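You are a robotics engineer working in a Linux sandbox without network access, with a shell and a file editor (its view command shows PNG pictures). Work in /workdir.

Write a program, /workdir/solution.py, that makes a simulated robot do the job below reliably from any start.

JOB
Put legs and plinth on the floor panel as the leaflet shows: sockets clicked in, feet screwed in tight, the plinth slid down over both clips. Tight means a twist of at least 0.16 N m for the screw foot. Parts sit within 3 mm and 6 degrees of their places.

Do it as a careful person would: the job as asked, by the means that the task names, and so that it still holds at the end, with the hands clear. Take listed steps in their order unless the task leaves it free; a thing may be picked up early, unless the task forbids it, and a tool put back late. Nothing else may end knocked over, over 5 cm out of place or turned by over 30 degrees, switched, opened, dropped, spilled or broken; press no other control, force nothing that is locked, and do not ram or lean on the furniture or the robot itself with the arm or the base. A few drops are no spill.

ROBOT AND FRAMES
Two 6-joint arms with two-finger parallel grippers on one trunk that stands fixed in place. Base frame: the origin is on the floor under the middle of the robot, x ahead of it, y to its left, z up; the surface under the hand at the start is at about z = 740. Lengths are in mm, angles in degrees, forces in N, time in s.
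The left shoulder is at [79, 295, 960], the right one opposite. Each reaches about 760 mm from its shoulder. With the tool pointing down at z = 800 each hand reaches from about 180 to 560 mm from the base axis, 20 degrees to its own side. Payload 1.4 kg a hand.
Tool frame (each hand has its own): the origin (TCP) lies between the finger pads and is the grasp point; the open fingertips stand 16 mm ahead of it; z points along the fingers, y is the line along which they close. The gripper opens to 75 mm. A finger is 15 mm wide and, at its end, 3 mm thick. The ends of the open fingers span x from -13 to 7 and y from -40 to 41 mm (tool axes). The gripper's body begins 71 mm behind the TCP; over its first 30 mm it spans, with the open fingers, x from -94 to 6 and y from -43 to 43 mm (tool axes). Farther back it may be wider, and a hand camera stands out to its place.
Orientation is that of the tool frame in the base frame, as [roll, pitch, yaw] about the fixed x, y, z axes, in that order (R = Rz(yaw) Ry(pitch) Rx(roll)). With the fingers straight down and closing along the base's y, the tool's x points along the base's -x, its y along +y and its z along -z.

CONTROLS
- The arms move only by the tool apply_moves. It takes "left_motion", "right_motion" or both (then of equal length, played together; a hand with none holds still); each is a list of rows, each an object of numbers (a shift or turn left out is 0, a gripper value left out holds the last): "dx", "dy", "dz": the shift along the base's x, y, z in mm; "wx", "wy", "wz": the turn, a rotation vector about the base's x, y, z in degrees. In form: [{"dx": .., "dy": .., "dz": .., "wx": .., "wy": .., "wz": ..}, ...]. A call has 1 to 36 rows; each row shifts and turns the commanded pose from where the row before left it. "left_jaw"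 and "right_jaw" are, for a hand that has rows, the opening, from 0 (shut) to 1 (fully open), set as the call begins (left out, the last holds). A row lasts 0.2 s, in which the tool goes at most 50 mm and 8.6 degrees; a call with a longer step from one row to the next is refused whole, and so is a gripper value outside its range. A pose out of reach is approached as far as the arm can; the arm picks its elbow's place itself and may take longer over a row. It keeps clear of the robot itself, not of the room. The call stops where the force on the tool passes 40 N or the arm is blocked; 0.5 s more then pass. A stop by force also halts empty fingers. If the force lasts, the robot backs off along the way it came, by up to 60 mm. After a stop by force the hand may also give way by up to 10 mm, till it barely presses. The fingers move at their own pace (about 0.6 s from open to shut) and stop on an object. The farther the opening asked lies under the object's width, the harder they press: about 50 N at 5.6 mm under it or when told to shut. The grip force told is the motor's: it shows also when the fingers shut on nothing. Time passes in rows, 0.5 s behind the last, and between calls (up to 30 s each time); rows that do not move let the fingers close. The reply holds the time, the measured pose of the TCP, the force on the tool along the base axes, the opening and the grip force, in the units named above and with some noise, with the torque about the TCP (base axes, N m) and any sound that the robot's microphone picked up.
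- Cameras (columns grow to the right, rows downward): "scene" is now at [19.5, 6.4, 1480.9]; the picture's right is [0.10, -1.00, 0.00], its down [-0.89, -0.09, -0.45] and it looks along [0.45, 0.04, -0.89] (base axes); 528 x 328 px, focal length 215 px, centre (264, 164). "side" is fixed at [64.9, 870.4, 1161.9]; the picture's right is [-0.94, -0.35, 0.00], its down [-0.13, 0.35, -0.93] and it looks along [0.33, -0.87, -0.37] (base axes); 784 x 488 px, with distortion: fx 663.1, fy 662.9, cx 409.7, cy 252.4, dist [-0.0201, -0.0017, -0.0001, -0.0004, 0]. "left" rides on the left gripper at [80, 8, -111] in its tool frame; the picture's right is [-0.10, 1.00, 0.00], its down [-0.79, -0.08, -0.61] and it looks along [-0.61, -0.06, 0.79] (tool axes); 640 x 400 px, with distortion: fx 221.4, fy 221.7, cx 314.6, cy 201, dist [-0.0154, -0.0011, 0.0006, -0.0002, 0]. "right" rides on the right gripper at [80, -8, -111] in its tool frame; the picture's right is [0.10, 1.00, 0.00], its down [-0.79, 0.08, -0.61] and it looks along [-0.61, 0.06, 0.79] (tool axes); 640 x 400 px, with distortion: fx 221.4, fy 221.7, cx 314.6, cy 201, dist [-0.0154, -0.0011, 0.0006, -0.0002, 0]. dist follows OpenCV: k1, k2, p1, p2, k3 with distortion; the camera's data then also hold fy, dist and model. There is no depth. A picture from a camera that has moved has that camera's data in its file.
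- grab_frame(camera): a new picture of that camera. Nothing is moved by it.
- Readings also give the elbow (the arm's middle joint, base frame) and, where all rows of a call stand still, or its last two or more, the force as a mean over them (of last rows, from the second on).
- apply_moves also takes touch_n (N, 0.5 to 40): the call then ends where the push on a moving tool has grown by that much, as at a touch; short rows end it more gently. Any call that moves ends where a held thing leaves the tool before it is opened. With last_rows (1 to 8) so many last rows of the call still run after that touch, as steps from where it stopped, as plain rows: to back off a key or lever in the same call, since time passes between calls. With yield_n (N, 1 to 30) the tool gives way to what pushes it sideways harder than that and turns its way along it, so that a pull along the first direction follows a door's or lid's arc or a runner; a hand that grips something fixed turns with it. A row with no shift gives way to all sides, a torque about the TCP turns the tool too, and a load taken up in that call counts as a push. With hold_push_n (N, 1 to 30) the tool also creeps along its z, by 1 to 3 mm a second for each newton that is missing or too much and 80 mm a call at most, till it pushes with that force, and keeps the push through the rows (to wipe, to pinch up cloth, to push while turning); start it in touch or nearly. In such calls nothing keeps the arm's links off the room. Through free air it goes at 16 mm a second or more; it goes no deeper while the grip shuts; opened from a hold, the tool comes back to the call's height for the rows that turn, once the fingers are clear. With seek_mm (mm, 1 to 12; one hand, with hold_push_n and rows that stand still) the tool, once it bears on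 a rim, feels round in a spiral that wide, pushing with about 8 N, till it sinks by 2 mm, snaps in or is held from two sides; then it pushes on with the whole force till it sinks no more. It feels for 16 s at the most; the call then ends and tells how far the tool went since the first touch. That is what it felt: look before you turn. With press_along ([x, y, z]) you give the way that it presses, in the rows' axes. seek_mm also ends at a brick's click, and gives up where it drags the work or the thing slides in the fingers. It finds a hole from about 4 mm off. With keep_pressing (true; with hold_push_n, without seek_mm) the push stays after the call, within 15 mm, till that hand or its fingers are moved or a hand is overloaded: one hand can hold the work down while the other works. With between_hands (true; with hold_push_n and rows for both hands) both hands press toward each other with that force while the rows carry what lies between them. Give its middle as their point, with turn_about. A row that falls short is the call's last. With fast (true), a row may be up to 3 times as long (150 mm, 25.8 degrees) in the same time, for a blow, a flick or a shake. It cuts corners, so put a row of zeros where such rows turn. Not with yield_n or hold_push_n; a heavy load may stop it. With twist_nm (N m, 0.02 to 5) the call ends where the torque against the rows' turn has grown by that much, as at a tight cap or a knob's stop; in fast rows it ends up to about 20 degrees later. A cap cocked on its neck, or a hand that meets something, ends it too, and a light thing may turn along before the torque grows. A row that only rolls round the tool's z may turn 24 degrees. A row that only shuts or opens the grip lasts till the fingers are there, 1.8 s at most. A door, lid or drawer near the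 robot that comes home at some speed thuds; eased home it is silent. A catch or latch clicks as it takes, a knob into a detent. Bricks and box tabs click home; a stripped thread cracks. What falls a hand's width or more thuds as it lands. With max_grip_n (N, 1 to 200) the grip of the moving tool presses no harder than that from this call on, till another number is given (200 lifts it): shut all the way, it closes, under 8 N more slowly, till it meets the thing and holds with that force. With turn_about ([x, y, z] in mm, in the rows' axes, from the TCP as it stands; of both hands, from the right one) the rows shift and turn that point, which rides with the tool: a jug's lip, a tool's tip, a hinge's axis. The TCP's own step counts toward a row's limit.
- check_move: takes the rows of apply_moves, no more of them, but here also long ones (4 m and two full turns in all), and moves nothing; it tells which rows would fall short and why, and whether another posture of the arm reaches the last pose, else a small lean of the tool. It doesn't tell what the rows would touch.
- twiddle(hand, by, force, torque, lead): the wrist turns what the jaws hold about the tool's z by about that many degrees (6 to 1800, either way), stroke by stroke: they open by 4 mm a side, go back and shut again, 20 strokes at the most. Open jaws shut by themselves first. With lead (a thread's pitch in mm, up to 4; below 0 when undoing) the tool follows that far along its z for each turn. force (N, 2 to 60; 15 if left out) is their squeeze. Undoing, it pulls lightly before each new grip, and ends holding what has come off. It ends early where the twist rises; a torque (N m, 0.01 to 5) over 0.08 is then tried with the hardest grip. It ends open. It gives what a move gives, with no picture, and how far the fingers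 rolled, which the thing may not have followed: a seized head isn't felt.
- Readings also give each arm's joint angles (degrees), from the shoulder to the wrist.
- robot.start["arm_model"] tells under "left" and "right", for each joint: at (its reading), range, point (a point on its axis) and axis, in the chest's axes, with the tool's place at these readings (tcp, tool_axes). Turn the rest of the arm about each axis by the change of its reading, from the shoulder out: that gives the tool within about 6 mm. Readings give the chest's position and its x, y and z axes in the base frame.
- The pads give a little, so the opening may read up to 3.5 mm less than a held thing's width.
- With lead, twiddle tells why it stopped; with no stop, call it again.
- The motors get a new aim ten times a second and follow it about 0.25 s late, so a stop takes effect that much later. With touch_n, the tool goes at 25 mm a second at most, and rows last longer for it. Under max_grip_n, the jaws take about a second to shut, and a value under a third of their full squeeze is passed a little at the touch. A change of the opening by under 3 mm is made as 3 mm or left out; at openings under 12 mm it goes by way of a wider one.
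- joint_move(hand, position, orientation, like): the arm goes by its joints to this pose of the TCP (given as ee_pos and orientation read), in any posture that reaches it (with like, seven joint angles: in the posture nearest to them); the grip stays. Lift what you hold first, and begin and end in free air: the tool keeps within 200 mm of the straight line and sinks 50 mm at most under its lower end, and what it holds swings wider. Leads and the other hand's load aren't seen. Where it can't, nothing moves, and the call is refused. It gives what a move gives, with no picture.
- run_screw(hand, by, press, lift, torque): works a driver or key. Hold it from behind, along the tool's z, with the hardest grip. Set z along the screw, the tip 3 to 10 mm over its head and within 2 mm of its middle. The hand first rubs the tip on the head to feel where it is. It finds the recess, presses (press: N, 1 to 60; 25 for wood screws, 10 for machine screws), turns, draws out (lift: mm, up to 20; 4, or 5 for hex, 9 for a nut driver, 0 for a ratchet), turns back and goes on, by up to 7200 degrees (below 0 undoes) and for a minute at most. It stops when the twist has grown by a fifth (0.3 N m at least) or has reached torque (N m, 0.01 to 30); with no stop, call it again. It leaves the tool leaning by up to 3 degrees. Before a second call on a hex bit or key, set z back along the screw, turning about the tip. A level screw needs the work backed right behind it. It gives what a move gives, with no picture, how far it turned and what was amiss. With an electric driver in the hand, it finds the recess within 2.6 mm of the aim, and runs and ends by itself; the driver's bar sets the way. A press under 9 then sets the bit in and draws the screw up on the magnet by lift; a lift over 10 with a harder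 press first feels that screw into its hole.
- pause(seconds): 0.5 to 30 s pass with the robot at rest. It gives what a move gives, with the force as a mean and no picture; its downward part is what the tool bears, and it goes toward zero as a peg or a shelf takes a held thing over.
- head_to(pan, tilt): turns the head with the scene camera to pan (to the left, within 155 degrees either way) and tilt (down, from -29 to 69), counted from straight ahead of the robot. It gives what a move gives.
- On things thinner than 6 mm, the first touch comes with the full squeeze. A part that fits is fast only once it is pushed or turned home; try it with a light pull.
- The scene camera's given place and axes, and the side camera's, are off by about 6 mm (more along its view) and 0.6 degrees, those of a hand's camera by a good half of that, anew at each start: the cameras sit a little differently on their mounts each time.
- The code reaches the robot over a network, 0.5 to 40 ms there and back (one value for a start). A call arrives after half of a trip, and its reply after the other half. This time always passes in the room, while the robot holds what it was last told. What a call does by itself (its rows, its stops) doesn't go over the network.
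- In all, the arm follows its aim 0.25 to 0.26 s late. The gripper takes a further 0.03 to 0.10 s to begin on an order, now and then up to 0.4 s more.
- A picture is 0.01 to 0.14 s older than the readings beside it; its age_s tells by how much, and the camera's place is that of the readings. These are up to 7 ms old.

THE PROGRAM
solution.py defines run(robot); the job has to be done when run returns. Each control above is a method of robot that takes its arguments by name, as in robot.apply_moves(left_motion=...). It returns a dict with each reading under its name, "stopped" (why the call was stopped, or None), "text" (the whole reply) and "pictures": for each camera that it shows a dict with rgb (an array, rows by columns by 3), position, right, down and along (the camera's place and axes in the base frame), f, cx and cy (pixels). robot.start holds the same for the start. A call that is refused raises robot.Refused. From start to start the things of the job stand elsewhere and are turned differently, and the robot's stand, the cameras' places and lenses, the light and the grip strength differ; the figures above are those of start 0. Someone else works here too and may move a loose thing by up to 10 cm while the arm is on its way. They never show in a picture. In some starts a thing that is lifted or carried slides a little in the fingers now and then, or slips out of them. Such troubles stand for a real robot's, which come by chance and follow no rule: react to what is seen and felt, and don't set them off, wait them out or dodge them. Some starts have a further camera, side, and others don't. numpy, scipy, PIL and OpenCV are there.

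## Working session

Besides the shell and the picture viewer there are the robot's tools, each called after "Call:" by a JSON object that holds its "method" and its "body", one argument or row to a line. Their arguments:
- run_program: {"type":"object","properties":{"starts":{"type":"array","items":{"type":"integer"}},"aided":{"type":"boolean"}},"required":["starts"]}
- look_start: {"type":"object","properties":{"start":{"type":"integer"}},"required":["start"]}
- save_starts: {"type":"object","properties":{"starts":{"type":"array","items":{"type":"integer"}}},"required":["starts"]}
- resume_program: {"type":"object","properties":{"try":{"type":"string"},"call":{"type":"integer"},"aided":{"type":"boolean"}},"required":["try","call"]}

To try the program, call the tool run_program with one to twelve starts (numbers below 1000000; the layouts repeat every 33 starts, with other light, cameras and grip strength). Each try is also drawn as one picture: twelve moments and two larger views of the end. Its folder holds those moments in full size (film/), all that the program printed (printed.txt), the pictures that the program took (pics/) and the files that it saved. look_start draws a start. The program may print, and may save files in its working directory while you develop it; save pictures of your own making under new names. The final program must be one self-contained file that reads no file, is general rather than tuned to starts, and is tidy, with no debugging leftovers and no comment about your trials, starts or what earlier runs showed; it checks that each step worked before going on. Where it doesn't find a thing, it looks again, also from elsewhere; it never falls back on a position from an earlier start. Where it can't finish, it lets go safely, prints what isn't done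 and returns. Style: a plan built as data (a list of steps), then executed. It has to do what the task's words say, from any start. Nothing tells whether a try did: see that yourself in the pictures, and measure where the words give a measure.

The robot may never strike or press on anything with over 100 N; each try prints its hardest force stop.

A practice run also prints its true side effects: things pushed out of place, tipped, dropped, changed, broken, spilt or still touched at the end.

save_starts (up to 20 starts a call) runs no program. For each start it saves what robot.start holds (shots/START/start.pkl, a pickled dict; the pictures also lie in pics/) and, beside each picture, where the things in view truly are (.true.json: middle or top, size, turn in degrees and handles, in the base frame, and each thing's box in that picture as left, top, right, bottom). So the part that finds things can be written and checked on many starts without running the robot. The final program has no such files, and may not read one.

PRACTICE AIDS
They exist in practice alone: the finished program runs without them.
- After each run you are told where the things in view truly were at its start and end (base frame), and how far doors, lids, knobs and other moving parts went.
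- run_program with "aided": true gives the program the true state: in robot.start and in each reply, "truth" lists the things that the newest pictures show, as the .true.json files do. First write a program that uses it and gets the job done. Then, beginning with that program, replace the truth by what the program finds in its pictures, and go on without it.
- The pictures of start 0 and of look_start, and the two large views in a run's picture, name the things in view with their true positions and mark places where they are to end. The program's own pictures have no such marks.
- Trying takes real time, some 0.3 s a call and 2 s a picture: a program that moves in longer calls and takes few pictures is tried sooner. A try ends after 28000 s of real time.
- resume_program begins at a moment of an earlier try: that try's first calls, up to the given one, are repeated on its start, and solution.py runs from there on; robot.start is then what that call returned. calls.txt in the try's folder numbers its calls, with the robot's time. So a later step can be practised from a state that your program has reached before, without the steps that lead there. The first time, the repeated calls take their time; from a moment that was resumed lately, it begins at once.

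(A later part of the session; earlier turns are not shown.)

```bash
cd /workdir; ls; wc -l src/*; cat mk.sh lg.sh; cat src/00_head.py src/10_geometry.py src/20_parts.py
```

```text
C.pkl
D.pkl
__pycache__
base.py
cal.pkl
cal.py
cal2.py
cal3.py
cal4.py
cam.py
dev.py
dims.py
e1.py
e2.py
e3.py
exlib.py
exp.py
harness.py
kin0.py
lg.sh
mk.sh
mos.py
pics
recal.py
runs
shots
solution.py
src
start0
t1.py
t10.py
t11.py
t12.py
t13.py
t14.py
t15.py
t2.py
t3.py
t4.py
t5.py
t6.py
t7.py
t8.py
t9.py
tr.py
v
   11 src/00_head.py
  156 src/10_geometry.py
   51 src/20_parts.py
  135 src/25_kinematics.py
  125 src/30_vision.py
   95 src/40_arm.py
   91 src/45_room.py
  124 src/50_calibration.py
  155 src/55_finding.py
   59 src/60_grasps.py
 1002 total
#!/bin/bash
cd /workdir; (for f in src/*.py; do cat $f; echo; echo; done; cat harness.py "$@") > solution.py; python3 -m py_compile solution.py
#!/bin/bash
d=$(ls -d /workdir/runs/*_start$1 | tail -1); sed 's/  */ /g; s/\[ /[/g; s/ \]/]/g; s/-0\. /0 /g; s/\. / /g; s/\.\]/]/g' $d/log.txt
import functools
import itertools
import math
from dataclasses import dataclass, field

import cv2
import numpy as np
from scipy import ndimage
from scipy.optimize import least_squares
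from scipy.spatial import ConvexHull
from scipy.spatial.transform import Rotation
# ---------------------------------------------------------------- geometry

UP = np.array([0.0, 0.0, 1.0])


def turn(vector):
    """Rotation matrix of a rotation vector in degrees."""
    return cv2.Rodrigues(np.radians(np.array(vector, float)))[0]


def turn_of(matrix):
    """Rotation vector, in degrees, of a rotation matrix or a pose."""
    return np.degrees(Rotation.from_matrix(matrix[:3, :3]).as_rotvec())


def pose(place=(0, 0, 0), rotation=(0, 0, 0)):
    """4x4 pose from a place and a rotation matrix or vector."""
    result = np.eye(4)
    result[:3, :3] = turn(rotation) if np.ndim(rotation) == 1 else rotation
    result[:3, 3] = place
    return result


def yawed(degrees):
    return pose(rotation=(0, 0, degrees))


def inverse(p):
    return np.linalg.inv(p)


def carry(p, points):
    """Points of the frame p (or of each of many frames), in the frame that p is given in."""
    origin = p[:3, 3] if p.ndim == 2 else p[..., None, :3, 3]
    return np.asarray(points, float) @ np.swapaxes(p[..., :3, :3], -1, -2) + origin


def nudged(p, step):
    """p shifted by step[:3] and turned about its origin by step[3:], in world axes (also for many steps)."""
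    step = np.asarray(step, float)
    result = np.broadcast_to(p, (*step.shape[:-1], 4, 4)).copy()
    result[..., :3, :3] = Rotation.from_rotvec(step[..., 3:], True).as_matrix() @ p[..., :3, :3]
    result[..., :3, 3] += step[..., :3]
    return result


def shifted(p, shift):
    result = p.copy()
    result[..., :3, 3] += shift
    return result


def raised(p, height):
    return shifted(p, UP * height)


def step_to(a, b):
    """The step with which nudged() takes a to b."""
    return np.r_[b[:3, 3] - a[:3, 3], turn_of(b[:3, :3] @ a[:3, :3].T)]


def unit(vectors):
    return vectors / (np.linalg.norm(vectors, axis=-1, keepdims=True) + 1e-12)


def heading(vector):
    return math.degrees(math.atan2(vector[1], vector[0]))


def tilt_of(p):
    return math.degrees(math.acos(np.clip(p[2, 2], -1, 1)))


def wrapped(angle, period=360):
    return (angle + period / 2) % period - period / 2


def levelled(p):
    """p with its z axis set upright by the shortest turn."""
    axis = unit(np.cross(p[:3, 2], UP))
    return pose(p[:3, 3], turn(axis * tilt_of(p)) @ p[:3, :3])


def ring(radius, z, sides=40, phase=0.0):
    angles = np.radians(phase) + np.arange(sides) * 2 * np.pi / sides
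    return np.c_[radius * np.cos(angles), radius * np.sin(angles), np.full(sides, z)]


def prism(radius, low, high, sides=40, phase=0.0):
    return np.r_[ring(radius, low, sides, phase), ring(radius, high, sides, phase)]


def box(xs, ys, zs):
    return np.array(list(itertools.product(xs, ys, zs)), float)


class Shape:
    """A union of convex solids, with the rims of its holes and points along all its edges."""

    def __init__(self, solids, rims=(), spacing=2.5):
        self.solids, self.planes, lines = solids, [], []
        for vertices in solids:
            hull = ConvexHull(vertices)
            self.planes.append(np.unique(hull.equations.round(6), axis=0))
            for face, others in enumerate(hull.neighbors):
                for corner, other in enumerate(others):
                    first, second = hull.equations[[face, other], :3]
                    if face < other and first @ second < 0.9999:
                        ends = vertices[np.delete(hull.simplices[face], corner)]
                        lines.append((*ends, first, second, first @ second > 0.95))
        for loop, normal in rims:
            lines += [(a, b, normal, normal, False) for a, b in zip(loop, np.roll(loop, 1, 0))]
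        rows = []
        for a, b, first, second, smooth in lines:
            length = np.linalg.norm(b - a)
            count = math.ceil(length / spacing)
            rows += [np.r_[a + (b - a) * (k + 0.5) / count, (b - a) / length, first, second,
                           smooth, length / count] for k in range(count)]
        rows = np.array(rows)
        self.points, self.tangents, self.first, self.second = np.split(rows[:, :12], 4, axis=1)
        self.smooth, self.lengths = rows[:, 12] > 0, rows[:, 13]
        self.corners = np.concatenate(solids)
        self.radius = np.linalg.norm(self.corners, axis=1).max()

    def hides(self, points, eye, margin):
        """Which points the shape, grown by margin, hides from the eye (all in its own frame)."""
        hidden = np.zeros(len(points), bool)
        for planes in self.planes:
            near = points @ planes[:, :3].T + planes[:, 3] - margin
            slope = near - (planes[:, :3] @ eye + planes[:, 3] - margin) + 1e-9
            crossing = near / slope
            enter = np.where(slope > 0, crossing, 0).max(1)
            leave = np.where(slope < 0, crossing, 1).min(1)
            hidden |= np.maximum(enter, 0) < np.minimum(leave, 1)
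        return hidden

    def distance(self, points):
        """Roughly how far the points (in its own frame) lie outside of the shape."""
        return np.min([(points @ p[:, :3].T + p[:, 3]).max(-1) for p in self.planes], axis=0)

    def edges_from(self, eye):
        """Indices of the edge points that can be seen from the eye."""
        sight = eye - self.points
        first, second = (sight * self.first).sum(1) > 0, (sight * self.second).sum(1) > 0
        chosen = np.flatnonzero(np.where(self.smooth, first ^ second, first | second))
        return chosen[~self.hides(self.points[chosen], eye, -0.15)]


def surface_points(vertices, spacing):
    """Points on the faces of a convex solid, about that far apart."""
    hull, points = ConvexHull(vertices), []
    for a, b, c in vertices[hull.simplices]:
        count = math.ceil(2 * max(np.linalg.norm([b - a, c - a, c - b], axis=1)) / spacing)
        points += [a + (i * (b - a) + j * (c - a)) / count for i in range(count + 1) for j in range(count + 1 - i)]
    points = np.r_[vertices[hull.vertices], points]
    return points[np.unique((points / spacing).round(), axis=0, return_index=True)[1]]
# ---------------------------------------------------------------- the parts
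# Each part's frame has its z axis up as the part is to end, and its origin on the face that seats.

TABLE_Z, TRAY_Z, PANEL_Z = 740.0, 749.5, 758.0
LEG_PLACES = ((-105, 80), (105, 80), (-105, -100), (105, -100))  # the first two: plinth side (+y)
PEG_OFFSETS = (-25, 25)
PEG_LENGTH, PLATE, BOSS_TOP = 10, 4, 26
HEX_LENGTH, TUBE_LENGTH = 18.5, 90
CLIP_HEIGHT, TAB_END = 14, 37
FOOT_HEIGHT, DISC = 42, 12
BOARD = 16

HOLES = np.array([(x, y + offset, 0) for x, y in LEG_PLACES for offset in PEG_OFFSETS], float)
PANEL = Shape([box((-149, 149), (-150, 150), (-18, 0))], [(ring(5, 0, 16) + hole, UP) for hole in HOLES], 5)
SOCKET = Shape(
    [box((-27, 27), (-35, 35), (0, PLATE)), prism(20.3, PLATE, BOSS_TOP),
     *(prism(4.5, -PEG_LENGTH, 0, 24) + (0, y, 0) for y in PEG_OFFSETS)],
    [(ring(16, BOSS_TOP, 6, 30), UP)])
TUBE = Shape([prism(15, 0, HEX_LENGTH, 6, 30), prism(16.5, HEX_LENGTH, TUBE_LENGTH)], [(ring(12.3, TUBE_LENGTH), UP)])
CLIP = Shape(
    [prism(21, 0, CLIP_HEIGHT), box((-3.5, 3.5), (21, TAB_END - 3), (3, 11)),
     box((-10, 10), (TAB_END - 3, TAB_END), (0, CLIP_HEIGHT))],
    [(ring(16.8, CLIP_HEIGHT), UP), (ring(16.8, 0), -UP)])
FOOT = Shape([prism(27, FOOT_HEIGHT - DISC, FOOT_HEIGHT), prism(11, 0, FOOT_HEIGHT - DISC)])
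PLINTH = Shape(
    [box((-149, 149), (0, BOARD), (0, 100)),
     *(box((x + side * 5, x + side * 15), (-9, 0), (12, 45)) for x in (-105, 105) for side in (-1, 1))], spacing=5)


@dataclass(eq=False)
class Kind:
    """A sort of part. rests: (share, least, greatest) tilt of its z axis as it may lie about."""

    name: str
    shape: Shape
    count: int
    colour: str
    rests: tuple
    period: float  # it is the same again after this turn about its z axis

    @property
    def middle(self):
        return (self.shape.corners.min(0) + self.shape.corners.max(0)) / 2


SOCKETS = Kind("socket", SOCKET, 4, "dark", ((4, 0, 4), (5, 8, 48), (1, 60, 110), (1, 176, 180)), 180)
TUBES = Kind("tube", TUBE, 4, "grey", ((1, 0, 3), (4, 88, 92), (2, 10, 170), (1, 177, 180)), 60)
CLIPS = Kind("clip", CLIP, 2, "orange", ((1, 0, 3), (2, 3, 28)), 360)
FEET = Kind("foot", FOOT, 4, "dark", ((2, 0, 3), (2, 55, 70), (1, 177, 180)), 0)
PLINTHS = Kind("plinth", PLINTH, 1, "blue", ((1, 0, 2), (1, 88, 92)), 360)
KINDS = (SOCKETS, TUBES, CLIPS, FEET, PLINTHS)
```

```bash
cd /workdir; cat src/25_kinematics.py src/30_vision.py src/40_arm.py
```

```text
# ---------------------------------------------------------------- the arms' build

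JOINT_LOW = np.array([-148, -88, 18, -88, 2, -118.0])
JOINT_HIGH = np.array([173, 118, 175, 88, 178, 118.0])
UPPER_ARM, FOREARM, WRIST_LINK = 264, (245, 60), 74
STIFFNESS = np.array([80, 80, 80, 10, 10, 10.0])  # N m per radian
WRIST_IN_TOOL = np.array([-44, 0, -166.25])
DOWN = pose(rotation=(0, 180, 0))

FINGER_TIP = np.r_[box((-4, 6), (0, 3), (16,)), box((-25, 6), (0, 8), (-10,))]
FINGER = np.r_[box((-4, 6), (0, 3), (16,)), box((-46, 6), (0, 19), (-35,)), box((-50, 6), (0, 26), (-50, -62))]
FINGER_BACK = np.r_[box((-46,), (0, 19), (-35,)), box((-94, -46), (0, 26), (-50, -66))]
PALM = box((-94, 8), (-45, 45), (-105, -68))
WRIST = box((-84, -4), (-40, 40), (-140, -105))
CAMERA_STALK = box((0, 97), (-24, 24), (-135, -94))


def pointing(yaw=0.0, pitch=0.0, roll=0.0):
    """Turn of a tool that points down, then leans sideways by roll and toward its yaw by pitch."""
    return yawed(yaw) @ pose(rotation=(0, -pitch, 0)) @ pose(rotation=(roll, 0, 0)) @ DOWN


def both_fingers(points, opening):
    one = points + (0, opening / 2, 0)
    return [one, one * (1, -1, 1)]


@functools.cache
def hand_shape(opening):
    return Shape([*both_fingers(FINGER, opening), *both_fingers(FINGER_BACK, opening), PALM, WRIST], spacing=50)


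def link_poses(side, joints):
    """For joint readings (n x 6): the tool's poses, and the places of shoulder, elbow and both wrist joints."""
    q = np.atleast_2d(joints)
    azimuth = np.radians(-side * q[:, 0])
    outward = np.c_[np.cos(azimuth), np.sin(azimuth), np.zeros(len(q))]

    def link(out, up, lean):
        cos, sin = np.cos(np.radians(lean))[:, None], np.sin(np.radians(lean))[:, None]
        return outward * (out * cos + up * sin) + UP * (up * cos - out * sin)

    lean = q[:, 1:4].sum(1) - 180
    shoulder = (60, 300 * side, 960) + 20 * outward
    elbow = shoulder + link(0, UPPER_ARM, q[:, 1])
    knuckle = elbow + link(*FOREARM, q[:, 1] + q[:, 2] - 90)
    wrist = knuckle + link(0, -WRIST_LINK, lean)
    angles = np.c_[-side * q[:, 0], lean, side * (q[:, 4] - 90)]
    axes = Rotation.from_euler("ZYX", angles, True) * Rotation.from_rotvec(np.outer(side * q[:, 5], UP), True)
    tool = np.tile(np.eye(4), (len(q), 1, 1))
    tool[:, :3, :3] = axes.as_matrix() @ DOWN[:3, :3]
    tool[:, :3, 3] = wrist - tool[:, :3, :3] @ WRIST_IN_TOOL
    return tool, np.stack([shoulder, elbow, knuckle, wrist], 1)


def read_pose(side, joints):
    """The tool's pose as the robot reckons it from the joint readings."""
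    tool = link_poses(side, joints)[0]
    return tool if np.ndim(joints) == 2 else tool[0]


def read_joints(side, tool):
    """The inverse of read_pose. Out of reach, the elbow's angle comes out under its limit."""
    x, y, z = np.moveaxis(tool[..., :3, 3] + tool[..., :3, :3] @ WRIST_IN_TOOL - (60, 300 * side, 960), -1, 0)
    azimuth = np.arctan2(y, x)
    axes = tool[..., :3, :3] @ DOWN[:3, :3]
    cos, sin = np.cos(azimuth)[..., None], np.sin(azimuth)[..., None]
    out, across = cos * axes[..., 0, :] + sin * axes[..., 1, :], cos * axes[..., 1, :] - sin * axes[..., 0, :]
    lean = np.arctan2(out[..., 2], axes[..., 2, 2])
    roll, spin = np.arcsin(np.clip(-across[..., 2], -1, 1)), np.arctan2(across[..., 0], across[..., 1])
    x, z = np.hypot(x, y) - 20 + WRIST_LINK * np.sin(lean), z + WRIST_LINK * np.cos(lean)
    span, forearm = np.hypot(x, z), np.hypot(*FOREARM)

    def corner(a, b, opposite):
        return np.arccos(np.clip((a ** 2 + b ** 2 - opposite ** 2) / (2 * a * b), -1, 1))

    shoulder = np.pi / 2 - np.arctan2(z, x) - corner(span, UPPER_ARM, forearm)
    elbow = np.pi - corner(UPPER_ARM, forearm, span) + math.atan2(FOREARM[1], FOREARM[0])
    return np.degrees(np.stack([-side * azimuth, shoulder, elbow, lean + np.pi - shoulder - elbow,
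                                np.pi / 2 + side * roll, side * spin], -1))


def joint_room(joints):
    """Degrees left to the nearest joint limit."""
    return np.minimum(joints - JOINT_LOW, JOINT_HIGH - joints).min(-1)


class Build:
    """One arm as it truly is. Its errors: joint zeros (6), the camera's place and turn (6),
    the base's lean and place (5), and how much more than usual four joints give under weight."""

    SPREAD = np.array([1, 1, 1, 3, 3, 3, 4, 4, 4, 0.5, 0.5, 0.5, 1, 1, 10, 10, 10, 0.03, 0.06, 0.2, 0.2])
    USUAL_GIVE = np.array([0.05, 0.12, 0.33, 0.25])

    def __init__(self, side, stated_mount, errors=np.zeros(len(SPREAD))):
        self.side, self.stated_mount, self.errors = side, stated_mount, errors
        self.mount = nudged(stated_mount, errors[6:12])
        foot = np.array([60, 300 * side, 900.0])
        self.stand = pose(foot + errors[14:17], (*errors[12:14], 0)) @ pose(-foot)

    def with_errors(self, errors):
        return Build(self.side, self.stated_mount, errors)

    def offsets(self, joints):
        """What the joints' true angles have over their readings."""
        _, shoulder, elbow, pitch, roll, _ = np.radians(np.moveaxis(joints, -1, 0))
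        lean = shoulder + elbow + pitch
        at_wrist = np.sin(lean) * (0.97 + 0.63 * np.sin(roll))
        at_elbow = at_wrist + 5.1 * np.sin(shoulder + elbow - 0.24)
        torques = np.stack([at_elbow + 8.5 * np.sin(shoulder), at_elbow, at_wrist,
                            -0.63 * np.cos(roll) * np.cos(lean)], -1)
        result = np.zeros_like(joints) + self.errors[:6]
        result[..., 1:5] += torques * (self.USUAL_GIVE + self.errors[17:]) + 0.12 * np.tanh(torques / 0.08)
        return result

    def tool(self, joints):
        return self.stand @ read_pose(self.side, joints + self.offsets(joints))

    def camera(self, joints):
        return self.tool(joints) @ self.mount

    def joints(self, tool):
        true = read_joints(self.side, inverse(self.stand) @ tool)
        return true - self.offsets(true - self.offsets(true - self.errors[:6]))

    def links(self, joints):
        tool, places = link_poses(self.side, joints + self.offsets(joints))
        return self.stand @ tool, carry(self.stand, places)

    def strain(self, joints, point, force, torque=(0, 0, 0)):
        """By how much the joints' aims must lead for the tool to exert a force (at a point) and a torque."""
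        tool = self.tool(joints)
        moment = np.cross(point - tool[:3, 3], force) / 1000 + torque
        steps = np.array([step_to(tool, moved) for moved in self.tool(joints + 0.1 * np.eye(6))]) / 0.1
        return np.degrees((np.degrees(steps[:, :3]) @ force / 1000 + steps[:, 3:] @ moment) / STIFFNESS)
# ---------------------------------------------------------------- vision


def sample(image, pixels):
    """Bilinear values of an image at an array of pixel places."""
    flat = pixels.reshape(-1, 2).astype(np.float32)
    count = len(flat)
    flat = np.resize(flat, (count // 1024 + 1, 1024, 2))
    values = cv2.remap(image, flat, None, cv2.INTER_LINEAR, borderMode=cv2.BORDER_REPLICATE)
    return values.reshape(-1, *image.shape[2:])[:count].reshape(*pixels.shape[:-1], *image.shape[2:])


class View:
    """One picture with its camera, and the things that stand in the way of its view."""

    def __init__(self, picture):
        self.image = cv2.GaussianBlur(picture["rgb"].astype(np.float32), (0, 0), 0.6)
        self.focal = np.array([picture["f"], picture.get("fy", picture["f"])])
        self.centre = np.array([picture["cx"], picture["cy"]])
        self.radial = np.array(picture.get("dist", (0, 0)))[:2]
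        self.skew = np.array(picture.get("dist", (0, 0, 0, 0)))[2:4]
        left, _, right = np.linalg.svd(np.array([picture[k] for k in ("right", "down", "along")]).T)
        self.stated = pose(picture["position"], left @ right)
        self.camera = self.stated
        self.covers = []

    def project(self, points):
        local = (points - self.camera[:3, 3]) @ self.camera[:3, :3]
        flat = np.clip(local[..., :2] / np.maximum(local[..., 2:], 1.0), -3, 3)
        square = (flat ** 2).sum(-1, keepdims=True)
        bent = flat * (1 + self.radial[0] * square + self.radial[1] * square ** 2)
        bent += 2 * flat * (flat @ self.skew[::-1])[..., None] + square * self.skew[::-1]
        return bent * self.focal + self.centre

    def inside(self, pixels, border=3):
        size = np.array(self.image.shape[1::-1])
        return ((pixels > border) & (pixels < size - 1 - border)).all(-1)

    def hidden(self, points, others=()):
        hidden = np.zeros(len(points), bool)
        for shape, place in [*self.covers, *others]:
            back = inverse(place)
            hidden |= shape.hides(carry(back, points), carry(back, self.camera[:3, 3]), 1.0)
        return hidden

    def open_edges(self, shape, place, others=()):
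        """Indices of the shape's edge points that this picture should show."""
        chosen = shape.edges_from(carry(inverse(place), self.camera[:3, 3]))
        points = carry(place, shape.points[chosen])
        shown = self.inside(self.project(points))
        return chosen[shown][~self.hidden(points[shown], others)]

    def match_edges(self, shape, place, chosen, reach):
        """For edge points: the offset to the picture's nearest edge (px), its strength (0 to 1),
        how the offset changes with a step of the pose, and the points' weights."""
        points = carry(place, shape.points[chosen])
        pixels = self.project(points)
        along = self.project(points + shape.tangents[chosen] @ place[:3, :3].T) - pixels
        weights = np.minimum(1, np.linalg.norm(along, axis=1) * shape.lengths[chosen] / 3)
        along = unit(along)
        across = along[:, ::-1] * (1, -1)
        offsets = np.arange(-reach - 1, reach + 1.1, 0.5)
        grid = pixels[:, None] + offsets[:, None] * across[:, None]
        profile = sum(sample(self.image, grid + s * along[:, None]) for s in (-1.5, 0, 1.5)) / 3
        slope = np.linalg.norm(profile[:, 2:] - profile[:, :-2], axis=2)
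        level = profile[:, 1:-1].mean(2)
        slope, left, right, offsets = slope[:, 1:-1], slope[:, :-2], slope[:, 2:], offsets[2:-2]
        strength = slope ** 2 / (slope ** 2 + (3 + 0.07 * level[:, 1:-1]) ** 2)
        strength *= (slope >= left) & (slope > right)
        best = (np.arange(len(points)), (strength * np.exp(-0.7 * (offsets / reach) ** 2)).argmax(1))
        bend = np.maximum(2 * slope[best] - left[best] - right[best], 1e-3)
        found = offsets[best[1]] + np.clip(0.25 * (right[best] - left[best]) / bend, -0.25, 0.25)
        push = np.stack([((self.project(points + axis) - pixels) * across).sum(1) for axis in np.eye(3)], 1)
        jacobian = np.c_[push, np.radians(np.cross(points - place[:3, 3], push))]
        return found, strength[best], jacobian, weights


@dataclass
class Fit:
    place: np.ndarray
    support: float
    information: np.ndarray
    seen: float


def doubt(slack, frame=np.eye(4)):
    """Covariance of a pose that is off by so many mm and degrees (two numbers or six) in a frame's axes."""
    axes = np.kron(np.eye(2), frame[:3, :3])
    return axes * np.repeat(slack, 6 // len(slack)) ** 2.0 @ axes.T


def fit_edges(shape, start, views, slack=(10, 10), reaches=(6, 5, 4, 3, 2, 2), others=(), anchor=None):
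    """Move a shape till its edges lie on those in the pictures.

    slack: how far it is likely to lie from anchor or start (see doubt), or a covariance."""
    anchor = start if anchor is None else anchor
    prior = np.linalg.inv(slack if np.ndim(slack) == 2 else doubt(slack))
    place = start
    for index, reach in enumerate(reaches):
        if index % 3 == 0:
            shown = [(view, view.open_edges(shape, place, others)) for view in views]
        matches = [view.match_edges(shape, place, chosen, reach) for view, chosen in shown if len(chosen)]
        if not matches:
            return Fit(start, 0.0, np.zeros((6, 6)), 0.0)
        found, strength, jacobian, weights = (np.concatenate(m) for m in zip(*matches))
        step, pull = np.zeros(6), prior @ step_to(place, anchor)
        for scale in (0.5, 0.3, 0.2):
            miss = (found - jacobian @ step) / (scale * reach)
            trust = weights * strength / (1 + miss ** 2) ** 1.5
            information = jacobian.T * trust @ jacobian
            step = np.linalg.solve(information + prior, jacobian.T @ (trust * found) + pull)
        place = nudged(place, step)
    support = weights @ (strength * np.exp(-((found - jacobian @ step) / 0.8) ** 2)) / weights.sum()
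    return Fit(place, support, information, weights.sum())


def scatter_search(score, start, covariance, count=400, rounds=4, keep=5):
    """Poses about start that score best, by ever narrower random draws about the best so far."""
    random = np.random.default_rng(0)
    steps = np.zeros((1, 6))
    for level in range(rounds):
        draws = random.multivariate_normal(np.zeros(6), covariance * 0.25 ** level, count)
        steps = np.r_[steps, steps[np.arange(count) % len(steps)] + draws]
        steps = steps[np.argsort(-score(nudged(start, steps)))[:max(keep, count // 12 // 2 ** level)]]
    return nudged(start, steps[:keep])
# ---------------------------------------------------------------- moving an arm

FULL_OPENING = 75.0
ROW_KEYS = ("dx", "dy", "dz", "wx", "wy", "wz")


class Setback(Exception):
    """Something didn't go as planned; another look and another go may mend it."""


def rows_needed(a, b, mm, degrees):
    step = step_to(a, b)
    return max(1, math.ceil(np.linalg.norm(step[:3]) / mm), math.ceil(np.linalg.norm(step[3:]) / degrees))


def between(a, b, count):
    """Poses on the straight way from a (left out) to b."""
    return nudged(a, np.outer(np.arange(1, count + 1) / count, step_to(a, b)))


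class Arm:
    """One arm. joints is where it has got to, aim where it was last told to go."""

    def __init__(self, robot, name, side):
        self.robot, self.name, self.side = robot, name, side
        self.note(robot.start)
        stated_camera = View(robot.start["pictures"][name]).stated
        self.build = Build(side, inverse(read_pose(side, self.joints)) @ stated_camera)
        self.aim = self.joints

    def note(self, reply):
        def value(key):
            return np.array(reply[f"{self.name}_{key}"], float)

        axes = Rotation.from_euler("xyz", value("orientation"), True).as_matrix()
        self.joints = read_joints(self.side, pose(value("ee_pos"), axes))
        self.opening, self.force, self.torque = float(value("opening")), value("force"), value("torque")
        self.reply = reply

    @property
    def tool(self):
        return self.build.tool(self.joints)

    @property
    def aimed(self):
        return self.build.tool(self.aim)

    def play(self, path, opening=None, **options):
        """Send the aim through a list of joint readings, one to a row. Tells whether it got through."""
        if opening is not None:
            options[f"{self.name}_jaw"] = float(np.clip(opening / FULL_OPENING, 0, 1))
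        for first in range(0, len(path), 36):
            piece = np.clip(path[first:first + 36], JOINT_LOW - 0.5, JOINT_HIGH + 0.5)
            poses = read_pose(self.side, np.r_[[self.aim], piece])
            rows = []
            for a, b in zip(poses, poses[1:]):
                count = rows_needed(a, b, 48, 8.3)
                rows += [dict(zip(ROW_KEYS, (step_to(a, b) / count).round(4).tolist()))] * count
            for start in range(0, len(rows), 36):
                self.note(self.robot.apply_moves(**{f"{self.name}_motion": rows[start:start + 36]}, **options))
                if self.reply["stopped"] or "out of reach" in self.reply["text"]:
                    self.aim = self.joints
                    return False
            self.aim = piece[-1]
        return True

    def straight(self, goal, mm=25, degrees=6):
        """The path on which the aim goes straight to a tool pose."""
        return self.build.joints(between(self.aimed, goal, rows_needed(self.aimed, goal, mm, degrees)))

    def line(self, goal, mm=25, degrees=6, **options):
        return self.play(self.straight(goal, mm, degrees), **options)

    def settle(self, goal, tolerance=1.0, tries=3):
        """In free air, take out what sag and friction have left between the tool and its goal."""
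        for _ in range(tries):
            if np.linalg.norm(step_to(self.tool, goal) * (1, 1, 0.5, 1, 1, 1)) < tolerance:
                break
            self.play([self.aim + self.build.joints(goal) - self.joints])

    def set_fingers(self, opening, **options):
        self.play([self.aim], opening, **options)

    def look(self):
        view = View(self.robot.grab_frame(camera=self.name)["pictures"][self.name])
        view.joints = read_joints(self.side, view.stated @ inverse(self.build.stated_mount))
        view.arm, view.opening = self, self.opening
        self.joints = view.joints
        return self.place_camera(view)

    def place_camera(self, view):
        view.camera = self.build.camera(view.joints)
        view.tool = self.build.tool(view.joints)
        view.covers = [(hand_shape(round(view.opening)), view.tool)]
        return view
```

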